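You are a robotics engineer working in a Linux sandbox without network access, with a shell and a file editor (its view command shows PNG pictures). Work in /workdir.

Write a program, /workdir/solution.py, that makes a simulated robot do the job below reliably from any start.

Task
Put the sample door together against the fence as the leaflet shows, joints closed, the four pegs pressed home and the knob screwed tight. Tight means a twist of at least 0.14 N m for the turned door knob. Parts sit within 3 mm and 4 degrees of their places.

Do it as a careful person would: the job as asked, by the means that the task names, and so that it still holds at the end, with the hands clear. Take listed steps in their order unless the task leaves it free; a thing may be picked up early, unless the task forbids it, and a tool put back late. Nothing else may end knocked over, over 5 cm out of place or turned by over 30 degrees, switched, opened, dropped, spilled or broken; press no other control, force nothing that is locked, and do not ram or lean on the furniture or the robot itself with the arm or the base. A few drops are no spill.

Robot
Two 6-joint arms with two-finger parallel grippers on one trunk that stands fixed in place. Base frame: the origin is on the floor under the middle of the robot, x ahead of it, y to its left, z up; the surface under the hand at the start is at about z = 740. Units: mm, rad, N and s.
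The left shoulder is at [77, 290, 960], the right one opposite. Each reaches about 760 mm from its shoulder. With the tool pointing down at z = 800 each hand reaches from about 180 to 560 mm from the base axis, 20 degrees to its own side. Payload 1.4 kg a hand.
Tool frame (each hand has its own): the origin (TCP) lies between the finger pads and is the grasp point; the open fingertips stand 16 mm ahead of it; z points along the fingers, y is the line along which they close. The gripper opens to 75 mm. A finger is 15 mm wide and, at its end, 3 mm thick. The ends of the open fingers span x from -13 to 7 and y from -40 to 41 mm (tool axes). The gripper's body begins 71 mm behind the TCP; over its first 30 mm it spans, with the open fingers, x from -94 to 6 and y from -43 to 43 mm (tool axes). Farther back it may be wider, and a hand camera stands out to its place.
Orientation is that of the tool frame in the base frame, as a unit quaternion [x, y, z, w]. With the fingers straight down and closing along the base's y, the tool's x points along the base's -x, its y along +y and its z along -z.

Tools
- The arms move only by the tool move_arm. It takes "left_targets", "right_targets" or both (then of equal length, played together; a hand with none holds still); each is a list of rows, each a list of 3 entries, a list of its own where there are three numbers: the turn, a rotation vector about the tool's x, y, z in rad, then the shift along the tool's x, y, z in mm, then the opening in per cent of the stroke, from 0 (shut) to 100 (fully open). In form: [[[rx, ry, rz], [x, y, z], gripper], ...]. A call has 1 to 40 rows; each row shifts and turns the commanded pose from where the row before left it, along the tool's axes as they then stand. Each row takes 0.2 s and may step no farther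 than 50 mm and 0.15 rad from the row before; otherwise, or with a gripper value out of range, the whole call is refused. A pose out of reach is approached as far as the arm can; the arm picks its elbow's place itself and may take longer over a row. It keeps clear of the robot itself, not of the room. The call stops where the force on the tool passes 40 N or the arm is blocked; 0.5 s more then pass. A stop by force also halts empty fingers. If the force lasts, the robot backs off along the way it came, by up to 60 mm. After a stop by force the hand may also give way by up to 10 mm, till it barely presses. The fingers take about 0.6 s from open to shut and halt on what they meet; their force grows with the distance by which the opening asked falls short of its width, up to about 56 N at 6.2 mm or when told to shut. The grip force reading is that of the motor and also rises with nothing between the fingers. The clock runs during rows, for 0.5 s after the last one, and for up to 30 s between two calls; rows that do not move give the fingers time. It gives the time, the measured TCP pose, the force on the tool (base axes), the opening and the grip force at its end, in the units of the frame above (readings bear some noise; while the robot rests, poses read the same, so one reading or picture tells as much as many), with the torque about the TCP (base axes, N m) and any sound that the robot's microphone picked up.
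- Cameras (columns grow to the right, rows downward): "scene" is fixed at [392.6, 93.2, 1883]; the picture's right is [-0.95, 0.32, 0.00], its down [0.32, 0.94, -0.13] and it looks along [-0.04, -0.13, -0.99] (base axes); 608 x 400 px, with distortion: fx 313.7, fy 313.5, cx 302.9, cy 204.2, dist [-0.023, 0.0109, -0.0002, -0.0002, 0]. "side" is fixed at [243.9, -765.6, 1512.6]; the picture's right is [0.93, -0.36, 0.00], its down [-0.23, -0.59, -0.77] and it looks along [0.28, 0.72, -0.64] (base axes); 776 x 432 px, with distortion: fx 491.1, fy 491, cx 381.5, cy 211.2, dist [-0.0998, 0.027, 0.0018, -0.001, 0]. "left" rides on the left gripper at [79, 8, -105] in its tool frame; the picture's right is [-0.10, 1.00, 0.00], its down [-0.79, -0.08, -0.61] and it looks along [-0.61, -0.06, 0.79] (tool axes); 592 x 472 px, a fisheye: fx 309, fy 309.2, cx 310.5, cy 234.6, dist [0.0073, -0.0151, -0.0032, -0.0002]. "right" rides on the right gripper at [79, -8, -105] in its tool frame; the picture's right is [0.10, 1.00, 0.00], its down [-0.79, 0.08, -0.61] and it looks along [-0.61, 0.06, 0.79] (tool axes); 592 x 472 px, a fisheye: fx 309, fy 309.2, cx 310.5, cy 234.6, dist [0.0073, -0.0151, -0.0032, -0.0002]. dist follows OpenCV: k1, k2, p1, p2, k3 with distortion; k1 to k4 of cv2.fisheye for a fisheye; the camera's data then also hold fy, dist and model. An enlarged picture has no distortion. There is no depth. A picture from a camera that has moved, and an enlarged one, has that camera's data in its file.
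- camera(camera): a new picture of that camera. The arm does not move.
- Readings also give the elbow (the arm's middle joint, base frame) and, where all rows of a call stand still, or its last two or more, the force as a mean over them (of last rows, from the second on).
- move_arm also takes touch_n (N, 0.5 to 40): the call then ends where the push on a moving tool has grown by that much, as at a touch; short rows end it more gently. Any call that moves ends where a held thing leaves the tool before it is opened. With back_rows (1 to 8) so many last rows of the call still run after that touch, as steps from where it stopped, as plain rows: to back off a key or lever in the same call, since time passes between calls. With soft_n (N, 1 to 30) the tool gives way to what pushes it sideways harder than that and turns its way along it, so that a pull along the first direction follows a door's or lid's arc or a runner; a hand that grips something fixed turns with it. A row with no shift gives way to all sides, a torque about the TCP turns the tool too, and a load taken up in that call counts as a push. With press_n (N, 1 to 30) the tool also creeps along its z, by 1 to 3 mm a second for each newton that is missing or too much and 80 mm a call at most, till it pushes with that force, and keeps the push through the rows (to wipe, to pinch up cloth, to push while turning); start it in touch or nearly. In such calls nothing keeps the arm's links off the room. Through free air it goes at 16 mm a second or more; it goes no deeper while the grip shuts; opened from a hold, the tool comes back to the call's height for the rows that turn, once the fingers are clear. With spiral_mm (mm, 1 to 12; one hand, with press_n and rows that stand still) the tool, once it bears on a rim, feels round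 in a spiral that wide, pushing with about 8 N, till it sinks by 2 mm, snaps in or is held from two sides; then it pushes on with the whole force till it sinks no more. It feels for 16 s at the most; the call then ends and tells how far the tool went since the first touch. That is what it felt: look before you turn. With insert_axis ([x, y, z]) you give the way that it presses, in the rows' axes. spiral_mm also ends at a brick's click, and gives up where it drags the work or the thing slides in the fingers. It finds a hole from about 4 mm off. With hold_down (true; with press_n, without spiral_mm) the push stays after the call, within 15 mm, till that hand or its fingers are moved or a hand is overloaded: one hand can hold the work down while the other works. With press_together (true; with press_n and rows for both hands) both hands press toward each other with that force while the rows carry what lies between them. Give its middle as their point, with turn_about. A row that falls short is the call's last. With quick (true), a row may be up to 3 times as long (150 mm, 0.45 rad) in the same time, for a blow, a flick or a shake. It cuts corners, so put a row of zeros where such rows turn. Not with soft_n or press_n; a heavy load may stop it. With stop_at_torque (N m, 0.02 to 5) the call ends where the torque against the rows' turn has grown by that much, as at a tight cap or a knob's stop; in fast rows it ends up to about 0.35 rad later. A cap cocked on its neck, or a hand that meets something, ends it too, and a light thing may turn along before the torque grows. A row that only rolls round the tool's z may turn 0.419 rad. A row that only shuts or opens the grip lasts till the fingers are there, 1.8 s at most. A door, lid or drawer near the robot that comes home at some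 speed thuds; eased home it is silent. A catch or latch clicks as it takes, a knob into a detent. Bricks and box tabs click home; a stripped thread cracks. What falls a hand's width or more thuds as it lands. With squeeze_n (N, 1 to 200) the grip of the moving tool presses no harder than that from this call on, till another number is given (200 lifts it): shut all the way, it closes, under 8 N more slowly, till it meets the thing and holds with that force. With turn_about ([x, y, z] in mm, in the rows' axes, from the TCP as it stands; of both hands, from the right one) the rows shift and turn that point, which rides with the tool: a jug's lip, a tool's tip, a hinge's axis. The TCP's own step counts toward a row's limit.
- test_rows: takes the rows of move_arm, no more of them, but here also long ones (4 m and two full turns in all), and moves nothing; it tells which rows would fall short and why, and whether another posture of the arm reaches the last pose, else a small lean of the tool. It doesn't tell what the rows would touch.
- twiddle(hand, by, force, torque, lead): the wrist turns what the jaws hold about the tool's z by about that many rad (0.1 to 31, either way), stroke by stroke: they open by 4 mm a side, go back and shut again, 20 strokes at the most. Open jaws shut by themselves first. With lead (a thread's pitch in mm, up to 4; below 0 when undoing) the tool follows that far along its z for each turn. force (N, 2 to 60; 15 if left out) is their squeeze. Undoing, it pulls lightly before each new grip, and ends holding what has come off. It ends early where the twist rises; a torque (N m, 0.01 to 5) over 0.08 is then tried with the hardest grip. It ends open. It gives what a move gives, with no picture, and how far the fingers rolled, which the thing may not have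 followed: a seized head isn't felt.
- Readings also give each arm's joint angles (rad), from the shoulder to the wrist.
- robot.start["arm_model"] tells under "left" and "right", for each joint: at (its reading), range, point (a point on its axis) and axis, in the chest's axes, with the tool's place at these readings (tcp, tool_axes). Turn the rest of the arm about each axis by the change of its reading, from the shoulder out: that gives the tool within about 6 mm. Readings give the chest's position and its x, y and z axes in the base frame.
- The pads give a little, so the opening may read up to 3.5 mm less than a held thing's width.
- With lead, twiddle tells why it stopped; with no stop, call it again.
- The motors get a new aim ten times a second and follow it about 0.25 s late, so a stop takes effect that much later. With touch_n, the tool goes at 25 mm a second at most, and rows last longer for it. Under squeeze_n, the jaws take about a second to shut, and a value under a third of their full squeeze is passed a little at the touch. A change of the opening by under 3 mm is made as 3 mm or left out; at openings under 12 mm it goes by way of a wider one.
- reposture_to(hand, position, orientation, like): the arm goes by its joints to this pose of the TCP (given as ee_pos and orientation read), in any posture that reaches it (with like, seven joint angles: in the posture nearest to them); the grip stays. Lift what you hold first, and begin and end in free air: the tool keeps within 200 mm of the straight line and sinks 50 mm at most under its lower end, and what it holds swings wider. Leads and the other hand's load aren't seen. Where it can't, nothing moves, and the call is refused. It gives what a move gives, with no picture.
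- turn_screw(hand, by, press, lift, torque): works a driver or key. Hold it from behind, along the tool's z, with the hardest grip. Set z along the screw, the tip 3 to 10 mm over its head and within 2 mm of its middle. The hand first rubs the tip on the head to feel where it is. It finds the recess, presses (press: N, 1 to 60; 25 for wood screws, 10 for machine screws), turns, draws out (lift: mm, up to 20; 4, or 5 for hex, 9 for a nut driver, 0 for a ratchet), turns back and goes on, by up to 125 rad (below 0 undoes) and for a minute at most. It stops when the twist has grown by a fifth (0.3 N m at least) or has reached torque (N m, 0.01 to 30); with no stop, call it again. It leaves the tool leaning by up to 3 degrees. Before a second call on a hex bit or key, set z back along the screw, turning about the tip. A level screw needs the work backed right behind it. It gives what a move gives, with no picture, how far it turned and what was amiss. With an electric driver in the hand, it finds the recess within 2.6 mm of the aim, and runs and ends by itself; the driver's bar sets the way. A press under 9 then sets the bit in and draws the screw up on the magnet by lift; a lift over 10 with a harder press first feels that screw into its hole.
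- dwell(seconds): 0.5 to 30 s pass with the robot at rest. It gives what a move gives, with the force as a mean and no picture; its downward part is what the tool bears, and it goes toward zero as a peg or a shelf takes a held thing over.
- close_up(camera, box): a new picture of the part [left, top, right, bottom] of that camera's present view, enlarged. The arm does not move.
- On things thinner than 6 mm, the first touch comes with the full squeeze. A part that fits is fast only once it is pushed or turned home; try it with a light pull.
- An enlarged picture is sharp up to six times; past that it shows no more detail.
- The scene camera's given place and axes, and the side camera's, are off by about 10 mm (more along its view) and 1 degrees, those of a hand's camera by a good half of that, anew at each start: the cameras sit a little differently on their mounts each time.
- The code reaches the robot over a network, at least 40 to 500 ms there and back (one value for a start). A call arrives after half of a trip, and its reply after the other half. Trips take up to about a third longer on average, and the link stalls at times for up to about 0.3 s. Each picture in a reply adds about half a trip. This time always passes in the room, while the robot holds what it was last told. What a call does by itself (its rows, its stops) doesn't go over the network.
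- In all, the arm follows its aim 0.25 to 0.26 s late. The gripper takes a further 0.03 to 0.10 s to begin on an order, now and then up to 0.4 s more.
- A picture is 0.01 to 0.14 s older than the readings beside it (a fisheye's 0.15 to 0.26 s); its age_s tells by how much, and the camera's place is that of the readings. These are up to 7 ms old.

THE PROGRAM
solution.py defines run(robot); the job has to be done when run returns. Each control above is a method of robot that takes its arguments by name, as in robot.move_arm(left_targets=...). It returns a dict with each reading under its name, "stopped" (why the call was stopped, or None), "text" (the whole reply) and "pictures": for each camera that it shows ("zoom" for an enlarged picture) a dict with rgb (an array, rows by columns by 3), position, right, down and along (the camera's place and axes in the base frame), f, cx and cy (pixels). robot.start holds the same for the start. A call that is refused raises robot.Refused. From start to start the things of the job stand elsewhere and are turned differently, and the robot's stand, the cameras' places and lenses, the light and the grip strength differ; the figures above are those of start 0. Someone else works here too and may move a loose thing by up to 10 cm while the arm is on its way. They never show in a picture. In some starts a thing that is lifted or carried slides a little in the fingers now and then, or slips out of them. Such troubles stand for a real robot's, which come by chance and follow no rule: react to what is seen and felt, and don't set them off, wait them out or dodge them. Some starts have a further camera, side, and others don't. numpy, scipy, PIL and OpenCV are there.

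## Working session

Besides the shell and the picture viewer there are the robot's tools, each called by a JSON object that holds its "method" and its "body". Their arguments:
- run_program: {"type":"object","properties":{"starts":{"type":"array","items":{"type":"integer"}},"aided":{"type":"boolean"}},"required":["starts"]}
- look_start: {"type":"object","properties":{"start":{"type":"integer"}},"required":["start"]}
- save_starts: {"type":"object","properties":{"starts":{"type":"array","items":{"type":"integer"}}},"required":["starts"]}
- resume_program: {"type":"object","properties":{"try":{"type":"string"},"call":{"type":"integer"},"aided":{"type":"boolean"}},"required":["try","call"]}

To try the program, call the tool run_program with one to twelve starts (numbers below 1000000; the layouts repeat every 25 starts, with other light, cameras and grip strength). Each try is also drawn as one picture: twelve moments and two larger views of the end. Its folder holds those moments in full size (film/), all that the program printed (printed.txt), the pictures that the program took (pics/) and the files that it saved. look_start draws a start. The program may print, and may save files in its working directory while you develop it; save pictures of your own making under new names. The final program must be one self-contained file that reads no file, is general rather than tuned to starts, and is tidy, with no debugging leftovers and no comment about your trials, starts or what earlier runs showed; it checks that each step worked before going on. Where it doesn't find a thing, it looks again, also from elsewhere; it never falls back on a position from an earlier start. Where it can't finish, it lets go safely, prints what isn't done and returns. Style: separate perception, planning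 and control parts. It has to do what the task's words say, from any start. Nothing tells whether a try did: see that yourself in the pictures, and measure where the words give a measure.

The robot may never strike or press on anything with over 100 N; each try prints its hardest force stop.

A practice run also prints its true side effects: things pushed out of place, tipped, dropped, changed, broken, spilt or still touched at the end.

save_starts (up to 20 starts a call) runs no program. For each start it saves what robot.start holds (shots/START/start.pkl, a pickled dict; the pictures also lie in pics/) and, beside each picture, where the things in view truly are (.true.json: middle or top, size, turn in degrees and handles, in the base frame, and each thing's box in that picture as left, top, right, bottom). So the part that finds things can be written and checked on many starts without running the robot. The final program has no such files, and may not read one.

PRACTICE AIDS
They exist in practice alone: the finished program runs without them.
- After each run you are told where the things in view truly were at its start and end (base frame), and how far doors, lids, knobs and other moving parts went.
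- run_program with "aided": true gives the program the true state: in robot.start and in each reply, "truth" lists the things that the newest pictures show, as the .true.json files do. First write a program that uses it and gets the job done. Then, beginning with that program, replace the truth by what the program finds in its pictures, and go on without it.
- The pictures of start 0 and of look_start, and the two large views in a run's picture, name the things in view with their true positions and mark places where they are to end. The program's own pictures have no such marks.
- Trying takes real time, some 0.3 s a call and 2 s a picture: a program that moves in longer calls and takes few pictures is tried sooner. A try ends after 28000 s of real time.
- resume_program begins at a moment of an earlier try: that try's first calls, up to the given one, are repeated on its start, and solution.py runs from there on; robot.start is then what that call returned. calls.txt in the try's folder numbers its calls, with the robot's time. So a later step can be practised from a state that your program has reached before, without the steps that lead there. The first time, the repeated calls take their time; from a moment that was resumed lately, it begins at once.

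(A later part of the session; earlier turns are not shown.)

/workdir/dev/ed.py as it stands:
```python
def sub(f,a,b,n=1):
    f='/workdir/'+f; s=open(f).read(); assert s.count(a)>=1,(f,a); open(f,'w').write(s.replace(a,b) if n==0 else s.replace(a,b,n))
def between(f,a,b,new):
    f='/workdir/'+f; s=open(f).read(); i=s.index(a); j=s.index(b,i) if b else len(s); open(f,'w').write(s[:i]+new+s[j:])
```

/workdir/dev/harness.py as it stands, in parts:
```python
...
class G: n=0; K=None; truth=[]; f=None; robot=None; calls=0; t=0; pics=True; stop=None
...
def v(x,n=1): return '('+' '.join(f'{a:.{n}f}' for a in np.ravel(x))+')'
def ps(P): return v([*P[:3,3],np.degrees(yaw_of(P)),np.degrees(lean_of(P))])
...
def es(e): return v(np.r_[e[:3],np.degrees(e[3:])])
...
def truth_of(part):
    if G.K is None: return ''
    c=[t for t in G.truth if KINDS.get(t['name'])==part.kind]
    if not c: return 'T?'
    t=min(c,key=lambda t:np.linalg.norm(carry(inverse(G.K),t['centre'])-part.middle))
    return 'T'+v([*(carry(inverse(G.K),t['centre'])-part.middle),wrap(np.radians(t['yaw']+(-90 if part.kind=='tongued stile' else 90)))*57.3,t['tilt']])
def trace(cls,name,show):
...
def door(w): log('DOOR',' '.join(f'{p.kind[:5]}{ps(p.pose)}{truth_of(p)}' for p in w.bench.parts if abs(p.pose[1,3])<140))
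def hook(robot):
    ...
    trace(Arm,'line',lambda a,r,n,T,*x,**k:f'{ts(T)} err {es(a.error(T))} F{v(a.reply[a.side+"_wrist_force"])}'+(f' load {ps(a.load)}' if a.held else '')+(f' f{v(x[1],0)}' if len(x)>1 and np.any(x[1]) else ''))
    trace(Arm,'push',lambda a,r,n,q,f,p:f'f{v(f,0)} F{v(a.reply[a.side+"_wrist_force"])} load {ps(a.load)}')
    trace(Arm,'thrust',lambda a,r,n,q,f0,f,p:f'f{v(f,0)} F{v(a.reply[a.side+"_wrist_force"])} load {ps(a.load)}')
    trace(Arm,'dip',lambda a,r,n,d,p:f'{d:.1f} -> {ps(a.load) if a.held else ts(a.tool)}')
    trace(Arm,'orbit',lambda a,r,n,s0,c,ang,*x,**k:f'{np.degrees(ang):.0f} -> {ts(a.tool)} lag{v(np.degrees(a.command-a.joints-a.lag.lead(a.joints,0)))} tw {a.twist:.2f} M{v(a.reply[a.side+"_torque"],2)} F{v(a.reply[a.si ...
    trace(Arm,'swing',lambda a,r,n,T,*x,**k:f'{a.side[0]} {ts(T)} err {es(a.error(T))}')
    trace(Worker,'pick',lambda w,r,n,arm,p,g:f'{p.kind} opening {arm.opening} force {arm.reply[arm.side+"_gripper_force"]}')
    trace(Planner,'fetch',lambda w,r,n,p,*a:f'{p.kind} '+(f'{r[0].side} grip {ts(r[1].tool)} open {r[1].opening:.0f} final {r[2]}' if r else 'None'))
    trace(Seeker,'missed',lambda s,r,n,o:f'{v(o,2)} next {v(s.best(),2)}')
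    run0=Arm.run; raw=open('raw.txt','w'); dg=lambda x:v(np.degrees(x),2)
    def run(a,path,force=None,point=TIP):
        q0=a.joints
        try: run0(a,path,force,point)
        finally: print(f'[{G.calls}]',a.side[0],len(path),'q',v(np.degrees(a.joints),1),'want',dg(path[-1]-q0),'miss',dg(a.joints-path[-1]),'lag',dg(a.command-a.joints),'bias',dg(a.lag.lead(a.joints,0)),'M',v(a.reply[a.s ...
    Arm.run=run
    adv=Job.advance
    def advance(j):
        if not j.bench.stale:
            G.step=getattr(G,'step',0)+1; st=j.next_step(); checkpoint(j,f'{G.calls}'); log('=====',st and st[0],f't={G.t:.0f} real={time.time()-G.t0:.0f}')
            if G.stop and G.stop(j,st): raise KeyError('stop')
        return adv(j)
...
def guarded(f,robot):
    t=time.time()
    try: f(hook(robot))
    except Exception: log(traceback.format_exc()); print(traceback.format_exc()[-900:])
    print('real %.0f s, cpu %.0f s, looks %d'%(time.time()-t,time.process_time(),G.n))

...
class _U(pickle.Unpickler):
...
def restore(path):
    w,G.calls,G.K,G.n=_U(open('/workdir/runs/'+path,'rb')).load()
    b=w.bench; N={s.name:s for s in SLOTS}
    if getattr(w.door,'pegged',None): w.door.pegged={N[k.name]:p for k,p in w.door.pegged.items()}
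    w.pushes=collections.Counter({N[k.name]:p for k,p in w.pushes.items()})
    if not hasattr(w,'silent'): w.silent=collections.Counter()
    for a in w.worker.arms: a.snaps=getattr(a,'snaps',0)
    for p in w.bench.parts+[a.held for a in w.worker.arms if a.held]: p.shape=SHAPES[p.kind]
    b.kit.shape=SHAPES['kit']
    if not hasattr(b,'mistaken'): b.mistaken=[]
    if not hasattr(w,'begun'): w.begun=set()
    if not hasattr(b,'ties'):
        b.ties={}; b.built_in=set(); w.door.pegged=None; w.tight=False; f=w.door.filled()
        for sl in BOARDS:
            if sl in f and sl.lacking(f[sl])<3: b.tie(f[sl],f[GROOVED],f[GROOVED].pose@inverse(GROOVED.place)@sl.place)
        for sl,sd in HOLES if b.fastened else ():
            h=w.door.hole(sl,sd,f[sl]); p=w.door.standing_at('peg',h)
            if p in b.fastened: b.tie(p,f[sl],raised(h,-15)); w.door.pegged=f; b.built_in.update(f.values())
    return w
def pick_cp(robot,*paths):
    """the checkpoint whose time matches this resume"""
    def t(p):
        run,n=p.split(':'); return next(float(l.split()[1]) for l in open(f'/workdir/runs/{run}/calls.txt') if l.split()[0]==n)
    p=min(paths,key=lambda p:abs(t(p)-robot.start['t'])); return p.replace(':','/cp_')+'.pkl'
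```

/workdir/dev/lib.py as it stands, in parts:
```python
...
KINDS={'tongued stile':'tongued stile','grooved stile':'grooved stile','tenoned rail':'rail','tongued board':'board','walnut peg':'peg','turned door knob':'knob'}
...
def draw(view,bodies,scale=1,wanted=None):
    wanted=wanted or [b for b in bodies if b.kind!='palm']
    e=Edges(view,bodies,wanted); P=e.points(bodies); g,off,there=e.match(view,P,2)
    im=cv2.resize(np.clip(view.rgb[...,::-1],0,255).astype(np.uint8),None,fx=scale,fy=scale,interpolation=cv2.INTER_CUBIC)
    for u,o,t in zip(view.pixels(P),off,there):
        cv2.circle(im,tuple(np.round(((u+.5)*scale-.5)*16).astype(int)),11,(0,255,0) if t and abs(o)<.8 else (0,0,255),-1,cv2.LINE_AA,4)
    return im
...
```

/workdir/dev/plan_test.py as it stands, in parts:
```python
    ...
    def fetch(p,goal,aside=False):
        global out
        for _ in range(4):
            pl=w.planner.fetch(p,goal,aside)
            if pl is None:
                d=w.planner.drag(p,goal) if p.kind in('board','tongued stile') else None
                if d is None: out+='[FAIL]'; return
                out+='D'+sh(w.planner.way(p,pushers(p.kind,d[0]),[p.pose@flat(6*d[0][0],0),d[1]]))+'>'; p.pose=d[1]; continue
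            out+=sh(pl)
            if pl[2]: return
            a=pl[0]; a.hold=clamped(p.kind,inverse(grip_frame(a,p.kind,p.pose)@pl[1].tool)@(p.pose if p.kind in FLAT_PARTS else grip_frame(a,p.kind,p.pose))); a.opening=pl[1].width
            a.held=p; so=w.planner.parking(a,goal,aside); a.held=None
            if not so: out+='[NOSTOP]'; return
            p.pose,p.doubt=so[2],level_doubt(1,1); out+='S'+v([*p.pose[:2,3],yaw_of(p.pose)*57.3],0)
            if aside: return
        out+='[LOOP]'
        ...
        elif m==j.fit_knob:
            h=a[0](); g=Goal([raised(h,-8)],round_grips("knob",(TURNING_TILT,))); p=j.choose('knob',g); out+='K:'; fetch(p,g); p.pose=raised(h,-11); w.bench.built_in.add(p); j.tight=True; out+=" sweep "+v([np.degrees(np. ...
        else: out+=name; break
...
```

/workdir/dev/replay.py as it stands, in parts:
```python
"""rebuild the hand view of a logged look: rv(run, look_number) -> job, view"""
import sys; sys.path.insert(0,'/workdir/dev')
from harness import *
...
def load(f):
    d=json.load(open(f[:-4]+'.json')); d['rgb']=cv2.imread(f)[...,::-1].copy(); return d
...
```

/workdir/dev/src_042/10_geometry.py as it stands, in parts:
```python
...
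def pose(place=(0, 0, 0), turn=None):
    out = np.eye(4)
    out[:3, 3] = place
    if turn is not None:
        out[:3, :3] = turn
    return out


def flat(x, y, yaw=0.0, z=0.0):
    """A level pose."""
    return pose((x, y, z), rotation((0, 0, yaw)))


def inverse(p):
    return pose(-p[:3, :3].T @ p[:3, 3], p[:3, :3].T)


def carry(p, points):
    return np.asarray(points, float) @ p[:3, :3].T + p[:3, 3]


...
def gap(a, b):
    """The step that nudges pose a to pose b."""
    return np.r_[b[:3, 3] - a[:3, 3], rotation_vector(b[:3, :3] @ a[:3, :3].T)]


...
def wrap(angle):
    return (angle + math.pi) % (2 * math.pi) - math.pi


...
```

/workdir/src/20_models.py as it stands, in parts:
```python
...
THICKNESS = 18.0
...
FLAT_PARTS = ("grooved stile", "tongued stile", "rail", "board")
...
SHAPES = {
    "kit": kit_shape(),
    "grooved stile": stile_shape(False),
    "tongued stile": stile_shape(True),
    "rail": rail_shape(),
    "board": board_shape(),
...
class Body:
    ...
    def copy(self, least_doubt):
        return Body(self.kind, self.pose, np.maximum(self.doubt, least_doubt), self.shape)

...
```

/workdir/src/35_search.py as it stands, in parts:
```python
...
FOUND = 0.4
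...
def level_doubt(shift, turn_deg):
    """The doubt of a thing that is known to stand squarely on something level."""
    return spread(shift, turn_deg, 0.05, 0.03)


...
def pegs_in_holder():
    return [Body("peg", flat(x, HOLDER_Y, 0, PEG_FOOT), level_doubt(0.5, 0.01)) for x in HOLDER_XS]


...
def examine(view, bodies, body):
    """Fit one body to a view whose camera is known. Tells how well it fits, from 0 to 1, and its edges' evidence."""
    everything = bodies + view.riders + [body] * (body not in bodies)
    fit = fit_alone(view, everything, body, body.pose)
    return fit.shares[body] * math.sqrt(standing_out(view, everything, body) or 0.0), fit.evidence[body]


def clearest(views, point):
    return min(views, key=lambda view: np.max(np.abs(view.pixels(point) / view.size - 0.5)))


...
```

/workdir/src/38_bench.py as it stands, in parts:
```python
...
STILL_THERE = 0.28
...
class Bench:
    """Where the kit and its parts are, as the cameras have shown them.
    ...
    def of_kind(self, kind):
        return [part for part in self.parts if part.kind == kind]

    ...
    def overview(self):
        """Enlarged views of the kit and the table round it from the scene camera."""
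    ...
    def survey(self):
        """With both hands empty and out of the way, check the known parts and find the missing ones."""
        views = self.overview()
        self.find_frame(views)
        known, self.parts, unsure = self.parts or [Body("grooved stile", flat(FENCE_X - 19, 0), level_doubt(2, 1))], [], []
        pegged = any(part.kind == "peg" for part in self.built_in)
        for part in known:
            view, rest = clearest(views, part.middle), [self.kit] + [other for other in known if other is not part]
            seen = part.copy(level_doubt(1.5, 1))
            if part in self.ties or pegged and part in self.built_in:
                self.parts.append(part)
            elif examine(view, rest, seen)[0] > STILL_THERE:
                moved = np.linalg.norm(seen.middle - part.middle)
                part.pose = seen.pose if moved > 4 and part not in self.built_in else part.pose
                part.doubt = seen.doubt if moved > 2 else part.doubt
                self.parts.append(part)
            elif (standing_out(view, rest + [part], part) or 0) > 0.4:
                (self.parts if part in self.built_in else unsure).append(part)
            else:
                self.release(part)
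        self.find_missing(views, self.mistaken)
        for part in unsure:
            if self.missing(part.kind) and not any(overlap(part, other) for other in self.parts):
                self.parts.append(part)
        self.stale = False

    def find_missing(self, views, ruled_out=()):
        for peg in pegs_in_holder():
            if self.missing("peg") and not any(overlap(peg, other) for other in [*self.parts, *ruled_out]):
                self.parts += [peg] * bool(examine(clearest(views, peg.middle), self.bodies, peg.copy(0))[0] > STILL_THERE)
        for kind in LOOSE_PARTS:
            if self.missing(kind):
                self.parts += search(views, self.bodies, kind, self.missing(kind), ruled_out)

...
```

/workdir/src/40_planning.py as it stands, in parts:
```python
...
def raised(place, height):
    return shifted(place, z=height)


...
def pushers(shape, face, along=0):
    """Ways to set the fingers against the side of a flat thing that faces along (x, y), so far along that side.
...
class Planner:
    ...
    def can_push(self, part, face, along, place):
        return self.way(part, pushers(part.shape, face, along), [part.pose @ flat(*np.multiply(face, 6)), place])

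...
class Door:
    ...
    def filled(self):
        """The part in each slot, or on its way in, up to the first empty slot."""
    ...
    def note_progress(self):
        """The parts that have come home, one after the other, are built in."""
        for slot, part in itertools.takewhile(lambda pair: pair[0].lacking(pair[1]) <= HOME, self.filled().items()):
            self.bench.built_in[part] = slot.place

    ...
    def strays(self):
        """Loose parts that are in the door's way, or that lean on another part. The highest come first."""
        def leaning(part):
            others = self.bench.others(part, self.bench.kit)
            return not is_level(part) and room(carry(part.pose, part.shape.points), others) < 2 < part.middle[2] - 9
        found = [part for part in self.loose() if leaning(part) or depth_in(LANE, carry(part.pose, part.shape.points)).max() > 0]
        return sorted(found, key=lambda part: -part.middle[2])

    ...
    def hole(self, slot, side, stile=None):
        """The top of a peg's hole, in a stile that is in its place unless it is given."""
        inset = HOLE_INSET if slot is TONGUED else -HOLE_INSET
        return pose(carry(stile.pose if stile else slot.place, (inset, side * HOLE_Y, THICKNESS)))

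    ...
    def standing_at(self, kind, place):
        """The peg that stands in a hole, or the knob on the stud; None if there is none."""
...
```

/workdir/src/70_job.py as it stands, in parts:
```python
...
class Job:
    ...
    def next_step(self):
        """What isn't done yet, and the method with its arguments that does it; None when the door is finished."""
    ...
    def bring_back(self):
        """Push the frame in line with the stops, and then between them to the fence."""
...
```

```bash
cd /workdir && cat > /tmp/e2.py <<'EOF'
import sys; sys.path.insert(0,'/workdir/dev')
from ed import *
between('dev/harness.py',"    if getattr(w.door,'pegged',None)","def pick_cp",'''    w.pushes=collections.Counter({N[k.name]:p for k,p in w.pushes.items()})
    if not hasattr(w,'silent'): w.silent=collections.Counter()
    for a in w.worker.arms: a.snaps=getattr(a,'snaps',0)
    for p in w.bench.parts+[a.held for a in w.worker.arms if a.held]: p.shape=SHAPES[p.kind]
    b.kit.shape=SHAPES['kit']
    if not hasattr(b,'mistaken'): b.mistaken=[]
    if not hasattr(w,'begun'): w.begun=set()
    if not hasattr(b,'ties'): b.ties={}; w.tight=False
    if 'frame' in b.__dict__:
        b.kit_pose=b.__dict__.pop('frame'); b.built_in={}; w.door.note_progress(); f=w.door.filled()
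        for sl,sd in HOLES if TONGUED in f else ():
            p=w.door.standing_at('peg',w.door.hole(sl,sd,f[sl]))
            if p in b.ties: b.built_in[p]=raised(w.door.hole(sl,sd),-15)
        if w.tight: b.built_in[b.of_kind('knob')[0]]=raised(TONGUED.place,THICKNESS)
    return w
''')
sub('dev/harness.py',"c=[t for t in G.truth if KINDS.get(t['name'])==part.kind]","""if part.kind=='frame':
        c=[t for t in G.truth if KINDS.get(t['name'])=='grooved stile']
        return 'T'+v([*(carry(inverse(G.K),c[0]['centre'])-carry(part.pose,(112,0,9))),wrap(np.radians(c[0]['yaw']+90))*57.3]) if c else 'T?'
    c=[t for t in G.truth if KINDS.get(t['name'])==part.kind]""")
sub('dev/harness.py',"    trace(Seeker,'missed'","""    trace(Planner,'slide',lambda p,r,n,f:f'{ps(f.pose)} '+(f'{r[0]} {r[1]} {ps(r[2])}' if r else 'None'))
    trace(Bench,'release',lambda b,r,n,p:f'{p.kind} {len(b.built_in)} left')
    trace(Seeker,'missed'""")
sub('src/38_bench.py',"if part in self.ties or pegged and part in self.built_in:","if part in self.ties or pegged and part in self.built_in and part.kind in FLAT_PARTS:")
sub('dev/plan_test.py',"pushers(p.kind,","pushers(p.shape,",0)
sub('dev/plan_test.py',"w.bench.built_in.add(p)","w.bench.built_in[p]=p.pose")
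sub('dev/plan_test.py',"        st=j.next_step()","        j.door.note_progress(); st=j.next_step()")
EOF
python3 /tmp/e2.py
cat > dev/t_resurvey.py <<'EOF'
"""replay every later survey of a harness run from the checkpoint nearest before/after it"""
import sys; sys.path.insert(0,'/workdir/dev')
from replay import *
import multiprocessing as mp
class Fake:
    def __init__(s,files): s.f=list(files)
    def camera(s,camera): return {'pictures':{'scene':load(s.f.pop(0))}}
    def close_up(s,camera,box): return {'pictures':{'zoom':load(s.f.pop(0))}}
def surveys(run):
    calls=[l.split() for l in open(f'/workdir/runs/{run}/calls.txt')]
    shots=[int(c[0]) for c in calls if c[3] in('camera','close_up')]
    fs=[f for f in sorted(glob.glob(f'/workdir/runs/{run}/pics/*.png'),key=lambda f:int(f.split('/')[-1].split('_')[0])) if '/000_' not in f]
    return [(shots[i],fs[i:i+4]) for i,f in enumerate(fs) if f.endswith('scene.png')]
def one(run):
    cps=sorted(int(re.findall(r'cp_(\d+)',f)[0]) for f in glob.glob(f'/workdir/runs/{run}/cp_*.pkl')); out=[]
    for call,fs in surveys(run)[1:]:
        cp=min([c for c in cps if c>call],default=cps[-1]); j=restore(f'{run}/cp_{cp}.pkl'); b=j.bench; b.robot=Fake(fs)
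        before={p:p.pose for p in b.parts}; n=len(b.built_in); sc=[]
        ex=lib.examine
        def spy(v,bs,body):
            r=ex(v,bs,body)
            if body.kind=='frame': sc.append(f'{r[0]:.2f}{ps(body.pose)}')
            return r
        lib.examine=spy; t=time.time(); b.survey(); lib.examine=ex
        ch=[f'{p.kind[:5]}'+(f'moved{es(gap(before[p],p.pose))}' if p in before else f'new{ps(p.pose)}') for p in b.parts if p not in before or np.abs(gap(before[p],p.pose)).max()>1e-6]+[f'{p.kind[:5]}gone{ps(p.pose)}' for p in before if p not in b.parts]
        out.append(f'{run} @{call} built {n}>{len(b.built_in)} {sc} {ch} {time.time()-t:.0f}s')
    return '\n'.join(out)
if __name__=='__main__':
    with mp.Pool(2) as p:
        for l in p.imap(one,sys.argv[1:]): print(l,flush=True)
EOF
cat dev/lib.py | head -20; time python3 dev/t_resurvey.py $(ls runs | grep ^042)
```

```text
"""dev: load all src files into one namespace"""
import glob as _g
for _f in sorted(_g.glob('/workdir/src/*.py')): exec(compile(open(_f).read(),_f,'exec'))
import pickle,json,sys,time
np.set_printoptions(precision=2,suppress=True,linewidth=200)
KINDS={'tongued stile':'tongued stile','grooved stile':'grooved stile','tenoned rail':'rail','tongued board':'board','walnut peg':'peg','turned door knob':'knob'}
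def truth_things(s):
    T={}
    for f in _g.glob(f'/workdir/shots/{s%25}/pics/*.true.json'):
        for t in json.load(open(f))['things']: T[(t['name'],tuple(t['centre']))]=t
    return list(T.values())
def truth_world(things,K=None):
    if K is None:
        k=[t for t in things if 'kit' in t['name']][0]['centre']; K=flat(k[0],k[1],0,757)
    B=[Body('kit',np.eye(4))]
    for t in things:
        if t['name'] not in KINDS: continue
        kind=KINDS[t['name']]; sh=SHAPES[kind]; c=carry(inverse(K),t['centre'])
        yaw=np.radians(t['yaw']+(-90 if kind=='tongued stile' else 90)); R=rotation((0,0,yaw))
        if t['tilt']>2: R=rotation((0,-np.radians(t['tilt']),0))@R
042_start401 @807 built 13>13 ['0.69(-1.2 0.2 0.0 0.1 0.0)'] [] 3s
042_start402 @868 built 13>13 ['0.76(0.9 0.3 0.0 0.1 0.0)'] [] 2s
042_start407 @728 built 13>13 ['0.79(0.5 -0.3 -0.0 0.2 0.0)'] [] 2s
042_start409 @745 built 13>13 ['0.77(0.5 -0.1 0.0 0.0 0.0)'] [] 2s
042_start410 @670 built 13>13 ['0.76(1.0 -0.0 0.0 -0.0 0.0)'] [] 2s
042_start412 @354 built 7>7 ['0.61(-0.5 -0.8 -0.0 0.0 0.0)'] ['tongunew(-157.9 -351.1 -1.8 -169.2 20.1)', 'tongugone(-112.8 1.9 0.0 0.4 0.0)'] 16s
042_start412 @630 built 10>10 ['0.61(-0.9 -0.6 -0.0 -0.2 0.0)'] ['peggone(-64.1 -110.4 2.9 -0.0 0.0)'] 13s
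042_start412 @945 built 13>13 ['0.70(-2.0 0.1 -0.0 0.3 0.0)'] [] 3s
042_start414 @671 built 13>13 ['0.65(-1.2 -0.6 0.0 -0.1 0.0)'] [] 4s
042_start415 @194 built 4>4 ['0.48(0.6 0.3 -0.0 -0.1 0.0)', '0.49(0.6 0.3 0.0 -0.1 0.0)', '0.12(-39.8 0.3 0.0 -0.1 0.0)', '0.19(13.0 0.3 -0.0 -0.2 0.0)', '0.45(0.6 -2.1 0.0 0.4 0.0)'] ['boardnew(-40.4 303.9 -0.0 -0.5 0.0)', 'boardgone(-102.9 -0.9 0.0 -1.1 0.0)'] 12s
042_start415 @842 built 13>13 ['0.75(-0.8 -0.3 0.0 -0.0 0.0)'] [] 3s
042_start417 @646 built 12>12 ['0.50(-6.8 2.7 -0.0 -1.9 0.0)', '0.51(-7.0 2.7 0.0 -2.0 0.0)', '0.24(28.6 1.8 0.0 -1.7 0.0)', '0.22(-42.3 3.8 0.0 -1.7 0.0)', '0.51(-7.0 2.6 -0.0 -2.0 0.0)'] ['groovmoved(-8.2 -2.1 0.0 -0.0 -0.0 -2.1)', 'railmoved(-12.3 1.4 0.0 -0.0 -0.0 -2.1)', 'railmoved(-4.0 1.2 0.0 -0.0 -0.0 -2.1)', 'boardmoved(-8.2 -0.7 0.0 -0.0 -0.0 -2.1)', 'boardmoved(-8.1 0.6 0.0 -0.0 -0.0 -2.1)', 'boardmoved(-8.1 2.0 0.0 -0.0 -0.0 -2.1)', 'boardmoved(-8.1 3.3 0.0 -0.0 -0.0 -2.1)', 'tongumoved(-6.1 2.4 -0.0 -0.0 -0.0 -2.2)', 'pegmoved(-12.3 -1.8 0.0 -0.0 -0.0 -2.1)', 'pegmoved(-4.1 -1.9 0.0 -0.0 -0.0 -2.1)', 'pegmoved(-10.2 2.2 0.0 -0.0 -0.0 -2.2)', 'pegmoved(-1.9 2.1 -0.0 -0.0 -0.0 -2.2)', 'knobnew(-78.5 4.1 18.0 0.0 0.0)', 'knobgone(-73.7 1.0 19.8 -0.0 0.0)'] 23s
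042_start417 @754 built 13>13 ['0.67(-1.0 -0.2 0.0 0.3 0.0)'] [] 1s
042_start419 @819 built 13>13 ['0.74(-1.2 0.3 0.0 0.3 0.0)'] ['knobmoved(3.2 -6.3 -0.0 -0.0 -0.0 0.3)'] 2s
042_start420 @663 built 13>13 ['0.75(-0.9 -1.2 -0.0 0.0 0.0)'] [] 3s
042_start421 @765 built 13>13 ['0.61(-0.8 0.7 0.0 0.2 0.0)'] [] 4s
real	0m50.344s
user	1m38.202s
sys	0m0.640s
```

```bash
cd /workdir && cat dev/show.sh; W=220 dev/show.sh 042_start417 625 680 'line|settle|dip'; tail -5 runs/042_start419/log.txt | cut -c1-1200
```

```text
#!/bin/bash
# show.sh run from to [grep -v pattern]
awk -F'[][]' -v a=$2 -v b=$3 '$2>=a && $2<=b' /workdir/runs/$1/log.txt | grep -vE "DOOR|survey|inspect${4:+|$4}" | sed -E 's/ F\([^)]*\)//; s/ n[0-9] \|//; s/ d\(([^ ]+ [^ ]+ [^ ]+) [^)]*\)/ d(\1)/; s/ err \(([^ ]+ [^ ]+ [^ ]+) [^)]*\)/ e(\1)/; s/-0\.0/0/g; s/\.0([ )])/\1/g; s/; the commanded pose.*//' | cut -c1-${W:-170}
[625] look #143 r (-68.9 -4.4 45.2 134.8 11.1) sh 0.94/633 d(0 0.1 0.2) knob (-72.2 0.3 17.7 0 0) 0.78/65 T(0.2 0.7 0.3 20 0)
[630] orbit -215 -> (-77.7 4 42.2 -77.5 10.7) lag(-0.2 2.2 0.5 1.6 -0.5 2.9) tw 0.35 M(0.01 01 0.35) w30 g29.9
[633] orbit 215 -> (-71.6 -2.7 47.3 135.1 10.9) lag(-0.2 1.6 -0.9 0.6 0.7 -0.8) tw 0.01 M(0.06 0.00 0.01) w47 g0.1
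[634] look #144 r (-71.2 -3.5 47.5 135.1 11) sh 0.62/602 d(0.4 -0.8 0.2) knob (-73.4 0.8 20.4 0 0) 0.27/62 T(-3.6 4.2 -2.4 -1 0)
[638] orbit -215 -> (-77.1 5.8 47.4 -77 11.5) lag(-0.2 2.2 -0.9 1.5 -0.4 3.2) tw 0.36 M(0.00 0.03 0.36) w29.6 g30.3
[642] look #145 r (-78.7 6.5 79.1 -77.3 11.4) sh 0.49/449 d(-0.7 0.3 0.8) knob (-73.7 0.8 20.3 0 0) 0.11/62 T(-3.3 4.2 -2.3 -1 0) LOW tongu(-78 2)0.38/175
[645] swing r (-331.1 -419.8 230 -62.3 2.2) e(1.8 -0.5 4.2)
[650] swing r (-121.6 -75.3 79.3 -3.1 32) e(1 -1.2 0)
[651] look #146 r (-122.4 -74.4 79.1 -3.3 32.2) sh 0.72/1280 d(0.2 -0.3 -0.2) tongued (-77.1 4.7 0 -2.9 0) 0.90/336 T(-0.4 0.4 -0.5 -3 0)
[659] look #147 r (-111 -80.3 78.9 -0.4 32.3) sh 0.73/1244 d(-0.1 -0.3 -0.2) tongued (-70.6 2.6 0 0.2 0) 0.88/338 T(0.1 0.3 -0.5 0 0)
[659] ===== pushing the tongued stile home t=1299 real=1892
[660] swing r (-110.1 2.5 78.8 0.2 32) e(-1.2 2 -2.4)
[661] look #148 r (-109.2 0.1 80.9 0.1 32.1) sh 0.75/1198 d(-0.3 -0.4 -0.3) tongued (-70.6 2.4 0 0.2 0) 0.86/347 T(0.1 0.6 -0.5 0 0)
[669] look #149 r (-108.5 0.3 80.6 0.3 32.3) sh 0.76/1187 d(0.2 0.2 0.2) tongued (-69.8 2.1 0 0 0) 0.89/343 T(0.3 -0.1 -0.5 0 0)
[669] ===== screwing the knob tight t=1316 real=1916
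[670] swing r (-72.1 0.4 78.9 135.7 11) e(0.2 2.3 -2.5)
[672] look #150 r (-71.6 -1.5 81.3 135.6 10.7) sh 0.74/674 d(0.8 0.2 0.1) n1
[674] orbit -215 -> (-74.4 7.1 47.4 -78.1 10.8) lag(0.2 1.5 -0.8 1 -0.7 0.9) tw 0.01 M(0.01 03 0.01) w46.6 g0.1
[675] orbit 215 -> (-71.8 -0.5 48.1 134.9 10.9) lag(-0.2 1.5 -0.7 0.7 0.7 -0.9) tw 02 M(0.04 0.00 02) w46.6 g0.0
[676] look #151 r (-70.4 -0.9 48.5 134.9 10.7) sh 0.83/629 d(1.4 -0.4 0.4) knob (-69.7 1.1 18.9 0 0) 0.81/63 T(-0.3 -0.1 -0.9 2 0)
[679] orbit -215 -> (-73.9 5.2 43.9 -73.1 10.1) lag(-0.3 -1 0.8 1.7 0 3.8) tw 0.44 M(09 04 0.44) w30 g29.7
[817] look #175 l (-69.8 136.7 77.5 0.0 19.8) sh 0.82/988 d(-0.5 -1.7 -0.0 -0.2 0.0 -0.2) n1 | tongued (-70.3 -0.1 0.0 -0.0 0.0) 0.83/316 T(-0.2 -0.9 -0.5 0.0 0.0)
[817] DOOR groov(113.5 0.3 0.0 0.0 0.0)T(-0.5 0.7 -0.0 0.0 0.0) rail(22.6 -110.7 0.0 0.0 0.0)T(-1.6 -0.3 -0.0 1.0 0.0) rail(22.4 111.3 -0.0 -180.0 0.0)T(-1.4 -0.3 0.0 -179.0 0.0) board(76.5 0.3 0.0 0.0 0.0)T(-1.0 0.7 -0.0 0.0 0.0) board(40.5 0.3 0.0 0.0 0.0)T(-1.0 0.7 -0.0 0.0 0.0) board(4.5 0.3 0.0 0.0 0.0)T(-1.0 -0.3 -0.0 0.0 0.0) board(-31.5 0.2 0.0 0.0 0.0)T(-1.0 -0.2 -0.0 0.0 0.0) tongu(-70.3 -0.1 0.0 -0.0 0.0)T(-0.2 -0.9 -0.5 0.0 0.0) peg(107.6 -109.7 3.0 0.3 0.0)T(-0.6 0.7 -0.5 120.0 0.0) peg(107.4 110.3 3.0 0.3 0.0)T(-0.4 0.7 -0.5 138.0 0.0) peg(-64.3 -110.1 3.0 -0.1 0.0)T(0.3 -0.9 -0.5 126.0 0.0) peg(-64.3 109.9 3.0 -0.2 0.0)T(0.3 -0.9 -0.5 147.0 0.0) knob(-74.5 6.3 18.0 -0.0 0.0)T(4.5 -7.3 -0.0 -106.0 0.0)
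[817] ===== None t=1484 real=2311
[818] swing l (-333.9 538.5 226.9 60.6 1.8) err (-0.4 -2.6 -2.0 -0.3 0.0 -0.1)
[822] survey grooved(113.5 0.3 0.0 0.0 0.0) rail(22.6 -110.7 0.0 0.0 0.0) rail(22.4 111.3 -0.0 -180.0 0.0) board(76.5 0.3 0.0 0.0 0.0) board(40.5 0.3 0.0 0.0 0.0) board(4.5 0.3 0.0 0.0 0.0) board(-31.5 0.2 0.0 0.0 0.0) tongued(-70.3 -0.1 0.0 -0.0 0.0) peg(107.6 -109.7 3.0 0.3 0.0) peg(107.4 110.3 3.0 0.3 0.0) peg(-64.3 -110.1 3.0 -0.1 0.0) peg(-64.3 109.9 3.0 -0.2 0.0) knob(-74.5 6.3 18.0 -0.0 0.0)
```

```bash
cd /workdir && cat > /tmp/t504.py <<'EOF'
import sys; sys.path.insert(0,'/workdir/dev')
from t_resurvey import *
def holder(run,k):
    call,fs=surveys(run)[k]; b=Bench(Fake(fs)); views=b.overview()
    return f'{run} @{call} '+' '.join(f'{examine(clearest(views,p.middle),b.bodies,p.copy(0))[0]:.2f}' for p in pegs_in_holder())
if __name__=='__main__':
    jobs=[(r,k) for r in sorted(os.listdir('/workdir/runs')) if r[:3] in('042','043') for k in (0,-1)]+[('043_start504',k) for k in range(1,4)]
    with mp.Pool(2) as p:
        for l in p.starmap(holder,jobs): print(l)
EOF
time python3 /tmp/t504.py; cat runs/043_start504/printed.txt | head -20
```

```text
042_start401 @3 0.68 0.67 0.68 0.71
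042_start401 @807 0.15 0.15 0.15 0.17
042_start402 @3 0.65 0.62 0.63 0.64
042_start402 @868 0.11 0.11 0.09 0.05
042_start407 @3 0.61 0.63 0.65 0.65
042_start407 @728 0.13 0.14 0.15 0.12
042_start409 @3 0.63 0.59 0.59 0.62
042_start409 @745 0.14 0.11 0.12 0.12
042_start410 @3 0.68 0.65 0.65 0.67
042_start410 @670 0.13 0.13 0.15 0.15
042_start412 @3 0.67 0.65 0.62 0.69
042_start412 @945 0.16 0.17 0.15 0.15
042_start414 @3 0.66 0.65 0.64 0.66
042_start414 @671 0.11 0.10 0.10 0.12
042_start415 @3 0.66 0.65 0.68 0.68
042_start415 @842 0.10 0.10 0.10 0.10
042_start417 @3 0.70 0.69 0.70 0.69
042_start417 @754 0.12 0.12 0.11 0.12
042_start419 @3 0.70 0.69 0.73 0.72
042_start419 @819 0.17 0.18 0.19 0.17
042_start420 @3 0.67 0.65 0.62 0.63
042_start420 @663 0.13 0.12 0.11 0.11
042_start421 @3 0.73 0.70 0.72 0.71
042_start421 @765 0.20 0.19 0.17 0.14
043_start500 @3 0.65 0.55 0.57 0.58
043_start500 @965 0.10 0.12 0.12 0.12
043_start503 @3 0.67 0.65 0.55 0.68
043_start503 @846 0.16 0.12 0.13 0.11
043_start504 @3 0.65 0.64 0.66 0.64
043_start504 @926 0.14 0.14 0.13 0.67
043_start505 @3 0.65 0.68 0.67 0.71
043_start505 @518 0.64 0.68 0.68 0.72
043_start506 @3 0.68 0.70 0.64 0.69
043_start506 @752 0.18 0.19 0.18 0.20
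043_start508 @3 0.72 0.73 0.71 0.72
043_start508 @860 0.17 0.17 0.15 0.18
043_start511 @3 0.65 0.69 0.68 0.66
043_start511 @757 0.11 0.10 0.12 0.09
043_start513 @3 0.68 0.66 0.67 0.69
043_start513 @784 0.11 0.11 0.11 0.15
043_start516 @3 0.58 0.60 0.57 0.56
043_start516 @839 0.10 0.10 0.06 0.05
043_start518 @3 0.70 0.71 0.69 0.72
043_start518 @828 0.19 0.18 0.20 0.16
043_start523 @3 0.73 0.71 0.70 0.69
043_start523 @937 0.26 0.24 0.20 0.12
043_start524 @3 0.59 0.62 0.64 0.66
043_start524 @719 0.19 0.24 0.21 0.20
043_start504 @218 0.68 0.67 0.70 0.68
043_start504 @614 0.13 0.14 0.13 0.66
043_start504 @668 0.14 0.14 0.13 0.68
While laying board 3: the left arm stopped short: stopped in row 5 (left hand): the held thing left the tool; the commanded pose is now the measured one.
While pressing peg 3 home: the peg hasn't snapped in.
While pressing peg 4 home: the right arm stopped short: stopped in row 6 (right hand): the held thing left the tool; the commanded pose is now the measured one.
While pressing peg 4 home: no hand can take the peg.
While pressing peg 4 home: the peg isn't where it was.
While pressing peg 4 home: no hand can take the peg.
While pressing peg 4 home: no loose peg is to be seen.
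While pressing peg 4 home: the kit doesn't show as expected in the right camera.
While pressing peg 4 home: the peg isn't where it was.
While pressing peg 4 home: the peg isn't where it was.
While pressing peg 4 home: no hand can take the peg.
Not done: pressing peg 4 home and the steps after it.
real	0m25.282s
user	0m46.620s
sys	0m1.069s
```

```bash
cd /workdir && cat > /tmp/e3.py <<'EOF'
import sys; sys.path.insert(0,'/workdir/dev')
from ed import *
sub('src/38_bench.py',"""                self.parts += [peg] * bool(examine(clearest(views, peg.middle), self.bodies, peg.copy(0))[0] > STILL_THERE)
""","""                if examine(clearest(views, peg.middle), self.bodies, peg.copy(0))[0] > FOUND:
                    self.parts.append(peg)
""")
EOF
python3 /tmp/e3.py
ls runs/037_start106/cp_*; W=200 dev/show.sh 037_start106 280 345 'line|settle|dip' | tail -40
cat > /tmp/t106.py <<'EOF'
import sys; sys.path.insert(0,'/workdir/dev')
from t_resurvey import *
run='037_start106'
cps=sorted(int(re.findall(r'cp_(\d+)',f)[0]) for f in glob.glob(f'/workdir/runs/{run}/cp_*.pkl'))
S=surveys(run); print([c for c,_ in S],cps)
call,fs=next(s for s in S if s[0]>280)
j=restore(f'{run}/cp_{max(c for c in cps if c<285)}.pkl'); b=j.bench; b.robot=Fake(fs)
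print([(p.kind,ps(p.pose)) for p in b.built_in])
ex=lib.examine
def spy(v,bs,body):
    r=ex(v,bs,body)
    if body.kind=='frame': print(f'{r[0]:.2f}{ps(body.pose)}')
    return r
lib.examine=spy; keep=[]; ov=b.overview; b.overview=lambda:keep.extend(ov()) or keep
b.survey()
print([(p.kind,ps(p.pose)) for p in b.parts]); print(j.next_step()[0])
cv2.imwrite('/tmp/m.jpg',draw(keep[1],b.bodies,1.3))
EOF
python3 /tmp/t106.py
```

```text
runs/037_start106/cp_128.pkl
runs/037_start106/cp_138.pkl
runs/037_start106/cp_162.pkl
runs/037_start106/cp_182.pkl
runs/037_start106/cp_203.pkl
runs/037_start106/cp_219.pkl
runs/037_start106/cp_241.pkl
runs/037_start106/cp_251.pkl
runs/037_start106/cp_268.pkl
runs/037_start106/cp_34.pkl
runs/037_start106/cp_61.pkl
runs/037_start106/cp_74.pkl
[280] swing l (94.5 308.1 67.9 -90 10) e(0.7 -3.6 -3.6)
[281] look #73 l (92.5 312.2 70.4 -89.4 10.1) sh 0.59/810 d(-1.3 0.5 -1.1) board (93.1 307.3 0 0.2 0) 0.57/456 T(-1.6 -1.3 0 0 0)
[284] look #74 l (94.8 311.6 42.2 -89.4 10) sh 0.68/616 d(0.2 0.1 0.1) board (93 307.2 0 0.3 0) 0.60/466 T(-1.5 -1.2 0 0 0)
[287] look #75 l (95.4 308.8 20.4 -89.6 10.1) sh 0.92/131 d(-0.1 0.1 0.1) board (92.7 306.7 0 0.3 0.3) 0.54/391 T(-1.3 -0.7 0 0 0)
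[287] pick board opening 40.5 force 50.0
[290] swing l (-100.4 3.2 71.3 -89.9 9.8) e(4.4 -8.4 0.1)
[291] look TROUBLE the kit doesn't show as expected in the left camera
[293] look TROUBLE the kit doesn't show as expected in the left camera
[297] look TROUBLE the kit doesn't show as expected in the left camera
[298] swing l (-295.1 553.6 230.1 63.1 7.1) e(-1.7 1.5 1.6)
[302] fetch board left grip (2.5 1.5 19.9 -90 10) open 57 final False
[303] swing l (-112.1 20.6 68.9 -90 10) e(-3 -0.8 -0.6)
[304] look #76 l (-108.9 21.8 69.6 -89.2 9.9) sh 0.56/1138 d(0.2 0.4 0.2) board (-114.1 17.7 18.8 -0.2 0) 0.51/464 T(0.6 -0.7 -0.8 0 0)
[307] look #77 l (-110.7 20.5 60.5 -90.2 9.7) sh 0.58/1051 d(0.2 -0.2 0.1) board (-114.1 17.8 18.7 -0.2 0) 0.52/460 T(0.6 -0.8 -0.7 0 0)
[310] look #78 l (-110.8 19.4 38 -90.2 10.3) sh 0.71/447 d(-0.1 -0.2 -0.1) board (-113.4 17.5 18.6 -0.2 0.2) 0.51/387 T(0.9 -0.5 -0.6 0 0)
[310] pick board opening 40.5 force 49.9
[313] look #79 l (-112.2 21.8 77 -90.7 9.4) sh 0.65/547 d(-0.3 0 -0.4) board (-115.2 20.4 57.5 -0.7 1.2) 0.50/393 T(0.6 -0.2 -0.4 -1 1) LOW rail(41 -173)0.19/109
[315] swing l (-41.8 182.7 83.3 0 10.3) e(0.3 0.8 3.6)
[316] look #80 l (-41.7 181.9 79.5 -0.4 9.9) sh 0.71/925 d(0.4 -0.1 -0.1) board (-39.9 179 59.8 89.6 0.6) 0.51/392 T(-0.2 -0.6 0.2 90 0) LOW rail(26 -150)0.24/176
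[319] look #81 l (-42.4 183.9 26.1 0.5 10.3) sh 0.63/446 d(0.2 0.8 0.1) board (-40.4 181.3 6.8 90.5 0.1) 0.48/389 T(0.4 -0.8 -0.8 91 0)
[321] look #82 l (-42.7 183.8 21.9 0.6 10.9) sh 0.64/427 d(-0.6 -0.3 0) board (-40.5 181.2 2.7 90.6 0.8) 0.49/386 T(0.6 -0.7 -0.7 91 1)
[327] look #83 l (-42.1 187 74.3 0.7 11.2) sh 0.65/1383 d(0.7 -0.3 0.1) board (-40.4 181.4 0 90.5 0) 0.52/444 T(0.4 -0.9 0 91 0) LOW rail(33 -168)0.11/141 rail(44 -177)0.36/107
[328] swing l (-293.6 552.9 230.2 62.9 7.2) e(4.1 1 -1.7)
[332] fetch grooved stile None
[336] fetch grooved stile None
[340] fetch grooved stile None
[344] fetch grooved stile None
[3, 299, 329, 333, 337, 341, 345, 349, 353, 357, 361] [34, 61, 74, 128, 138, 162, 182, 203, 219, 241, 251, 268]
[('grooved stile', '(113.6 0.2 -0.0 -0.0 0.0)'), ('rail', '(21.3 -111.4 0.0 0.5 0.0)'), ('rail', '(21.1 113.0 -0.0 179.0 0.0)'), ('board', '(76.6 0.2 -0.0 -0.0 0.0)'), ('board', '(40.6 0.3 -0.0 -0.0 0.0)'), ('board', '(4.6 0.3 -0.1 -0.0 0.0)')]
0.01(2.3 -13.7 -0.1 -0.6 0.0)
0.52(-54.9 -103.8 0.0 44.1 0.0)
0.14(-83.6 -131.9 0.0 44.1 0.0)
0.21(-27.6 -131.6 -0.0 44.1 0.0)
0.15(-83.9 -73.4 0.0 43.8 0.0)
[('grooved stile', '(25.5 -25.9 -0.0 44.1 0.0)'), ('peg', '(4.8 -375.2 2.0 0.0 0.0)'), ('peg', '(43.1 -375.2 2.0 -0.0 0.0)'), ('peg', '(81.1 -375.1 2.0 0.0 0.0)'), ('peg', '(119.1 -375.0 2.0 0.0 0.0)'), ('tongued stile', '(-118.6 -294.9 0.0 0.1 0.0)'), ('knob', '(-38.0 -334.5 0.0 -0.0 0.0)'), ('rail', '(37.5 -168.9 0.0 44.1 0.0)'), ('rail', '(-117.1 -9.5 -0.0 -135.9 0.0)'), ('board', '(-1.0 -51.6 -0.0 44.1 0.0)'), ('board', '(-26.9 -76.7 -0.0 44.1 0.0)'), ('board', '(-52.7 -101.8 -0.0 44.1 0.0)'), ('board', '(-114.2 17.3 18.0 -0.5 0.0)')]
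clearing the board out of the way
```

View /tmp/m.jpg

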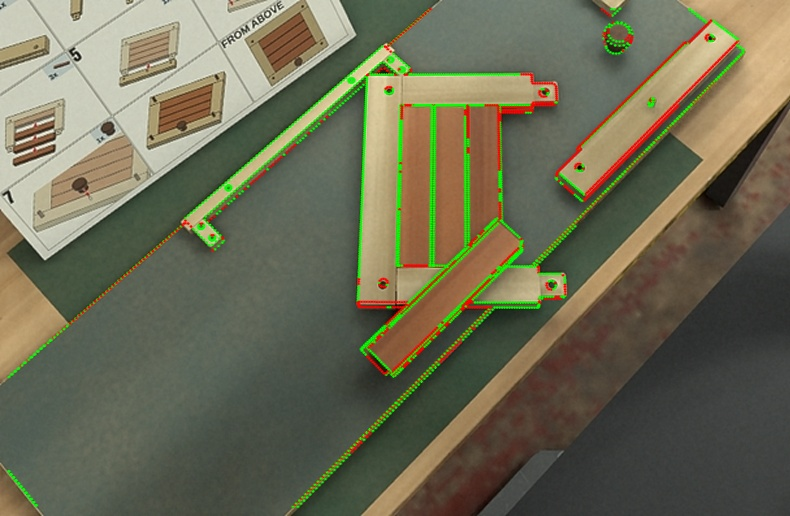

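```bash
cd /workdir && cat >> /tmp/t106.py <<'EOF'
w=j.worker
stray=j.door.strays(); print([(p.kind,ps(p.pose)) for p in stray])
for p in stray: p.pose=flat(-40,270); p.doubt=level_doubt(1,1)
print(j.next_step()[0])
def shove(part,aim,face,force=0.0,along=0,**k):
    way=w.planner.can_push(part,face,along,aim()); part.pose=aim(); print('shove',face,along,force,ps(part.pose),way and way[0].side,way and ts(part.pose@way[1].tool))
def inch(part,aim,face,along=0): shove(part,aim,face,0,along)
w.shove=shove; w.inch=inch; w.survey=lambda:None
t=time.time(); j.bring_back(); print(time.time()-t, j.next_step()[0]); print([(p.kind,ps(p.pose)) for p in b.parts])
EOF
python3 /tmp/t106.py | tail -n +9
```

```text
clearing the board out of the way
[('board', '(-114.2 17.3 18.0 -0.5 0.0)')]
bringing the frame back to the fence
shove (0, -1) -40 0.0 (-76.6 -75.5 -0.0 30.8 0.0) right (-42.0 -212.8 21.4 30.8 10.0)
shove (-1, 0) 110.0 0.0 (-74.8 -72.4 -0.0 28.8 0.0) left (-197.9 -14.5 21.7 -151.2 22.0)
shove (-1, 0) 0 0.0 (-57.3 -62.8 -0.0 28.8 0.0) right (-82.7 -76.7 21.7 28.8 25.0)
shove (0, -1) -40 0.0 (-61.6 -54.3 -0.0 25.2 0.0) right (-40.6 -194.3 21.4 25.2 10.0)
shove (-1, 0) 110.0 0.0 (-58.1 -49.3 -0.0 21.7 0.0) left (-175.5 22.3 21.4 -158.3 10.0)
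shove (0, -1) 51 0.0 (-69.2 -21.5 -0.0 21.8 0.0) right (27.6 -129.3 21.7 21.8 20.0)
shove (1, 0) -110.0 0.0 (-91.2 -15.4 -0.0 8.6 0.0) right (60.1 -103.9 21.3 8.6 35.0)
shove (1, 0) -110.0 0.0 (-104.8 -8.6 -0.0 -0.2 0.0) right (31.2 -119.2 21.3 -0.2 35.0)
shove (-1, 0) 0 0.0 (-59.8 -8.8 -0.0 -0.2 0.0) left (-89.0 -8.7 21.6 -0.2 15.0)
shove (0, -1) 51 0.0 (-59.8 -1.8 -0.0 -0.2 0.0) right (-10.4 -138.0 21.7 -0.2 20.0)
shove (-1, 0) 0 0.0 (-21.0 -2.3 0.0 0.0 0.0) left (-50.0 -2.3 21.7 -0.0 25.0)
shove (-1, 0) 0 8.0 (0.0 -2.3 0.0 0.0 0.0) left (-29.3 -2.3 21.5 -0.0 32.0)
1.7949426174163818 laying board 4
[('peg', '(4.8 -375.2 2.0 0.0 0.0)'), ('peg', '(43.1 -375.2 2.0 -0.0 0.0)'), ('peg', '(81.1 -375.1 2.0 0.0 0.0)'), ('peg', '(119.1 -375.0 2.0 0.0 0.0)'), ('tongued stile', '(-118.6 -294.9 0.0 0.1 0.0)'), ('knob', '(-38.0 -334.5 0.0 -0.0 0.0)'), ('board', '(-40.0 270.0 0.0 0.0 0.0)'), ('grooved stile', '(112.0 -2.3 -0.0 0.0 0.0)'), ('rail', '(21.0 -113.3 0.0 0.0 0.0)'), ('rail', '(21.0 108.7 -0.0 180.0 0.0)'), ('board', '(75.0 -2.3 -0.0 0.0 0.0)'), ('board', '(39.0 -2.3 -0.0 0.0 0.0)'), ('board', '(3.0 -2.3 -0.0 0.0 0.0)')]
```

```bash
cd /workdir && cat > solution.py <<'EOF'
import sys; sys.path.insert(0,'/workdir/dev')
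from harness import *
def go(robot):
    j=restore(pick_cp(robot,'037_start106:268'))
    G.stop=lambda j,st: G.calls>640 or (st and 'tongued' in st[0])
    j.run()
def run(robot): guarded(go, robot)
EOF
```

```text
(no output)
```

{"method": "resume_program", "body": {"try": "037_start106", "call": 268, "aided": true}}

```text
start 106: the program ran to its end; ended at 663 s after 58 calls; force stops 0; side effects: none; picture: runs/044_start106/film.png
truly, at the start (base frame, mm): tongued stile middle [344.0, -325.0, 771.0], turned 90.0 degrees; tenoned rail middle [500.0, -235.0, 766.0], turned -90.0 degrees; tenoned rail middle [500.0, -310.0, 766.0], turned -90.0 degrees; tongued board middle [354.0, 177.0, 766.0], turned -96.0 degrees; tongued board middle [424.0, 275.0, 766.0], turned -90.0 degrees; tongued board middle [498.0, 275.0, 766.0], turned -90.0 degrees; tongued board middle [572.0, 275.0, 766.0], turned -90.0 degrees; walnut peg middle [465.0, -405.0, 776.0], turned 0.0 degrees; walnut peg middle [503.0, -405.0, 776.0], turned 0.0 degrees; walnut peg middle [541.0, -405.0, 776.0], turned 0.0 degrees; walnut peg middle [579.0, -405.0, 776.0], turned 0.0 degrees; turned door knob middle [422.0, -364.0, 771.0], turned -117.0 degrees; sample door kit board middle [460.0, -30.0, 755.0], turned -90.0 degrees; grooved stile middle [572.0, -30.0, 766.0], turned -90.0 degrees
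truly, at the end (base frame, mm): tongued stile middle [344.0, -325.0, 771.0], turned 90.0 degrees; tenoned rail middle [481.0, 82.0, 766.0], turned 89.0 degrees; tenoned rail middle [481.0, -142.0, 766.0], turned -89.0 degrees; tongued board middle [538.0, -29.0, 766.0], turned -90.0 degrees; tongued board middle [502.0, -30.0, 766.0], turned -90.0 degrees; tongued board middle [466.0, -31.0, 766.0], turned -90.0 degrees; tongued board middle [430.0, -31.0, 766.0], turned -90.0 degrees; walnut peg middle [465.0, -405.0, 776.0], turned 0.0 degrees; walnut peg middle [503.0, -405.0, 776.0], turned 0.0 degrees; walnut peg middle [541.0, -405.0, 776.0], turned 0.0 degrees; walnut peg middle [579.0, -405.0, 776.0], turned 0.0 degrees; turned door knob middle [422.0, -364.0, 771.0], turned -116.0 degrees; sample door kit board middle [460.0, -30.0, 755.0], turned -90.0 degrees; grooved stile middle [573.0, -30.0, 766.0], turned -90.0 degrees; sample door leaflet middle [764.0, 28.0, 873.0], turned -95.0 degrees
Traceback (most recent call last):
  File "/workdir/dev/harness.py", line 91, in guarded
    try: f(hook(robot))
         ~^^^^^^^^^^^^^
  File "solution.py", line 6, in go
    j.run()
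    ~~~~~^^
  File "/workdir/src/70_job.py", line 242, in run
    if self.advance():
       ~~~~~~~~~~~~^^
  File "/workdir/dev/harness.py", line 85, in advance
    if G.stop and G.stop(j,st): raise KeyError('stop')
                                ^^^^^^^^^^^^^^^^^^^^^^
KeyError: 'stop'

real 201 s, cpu 11 s, looks 81
```

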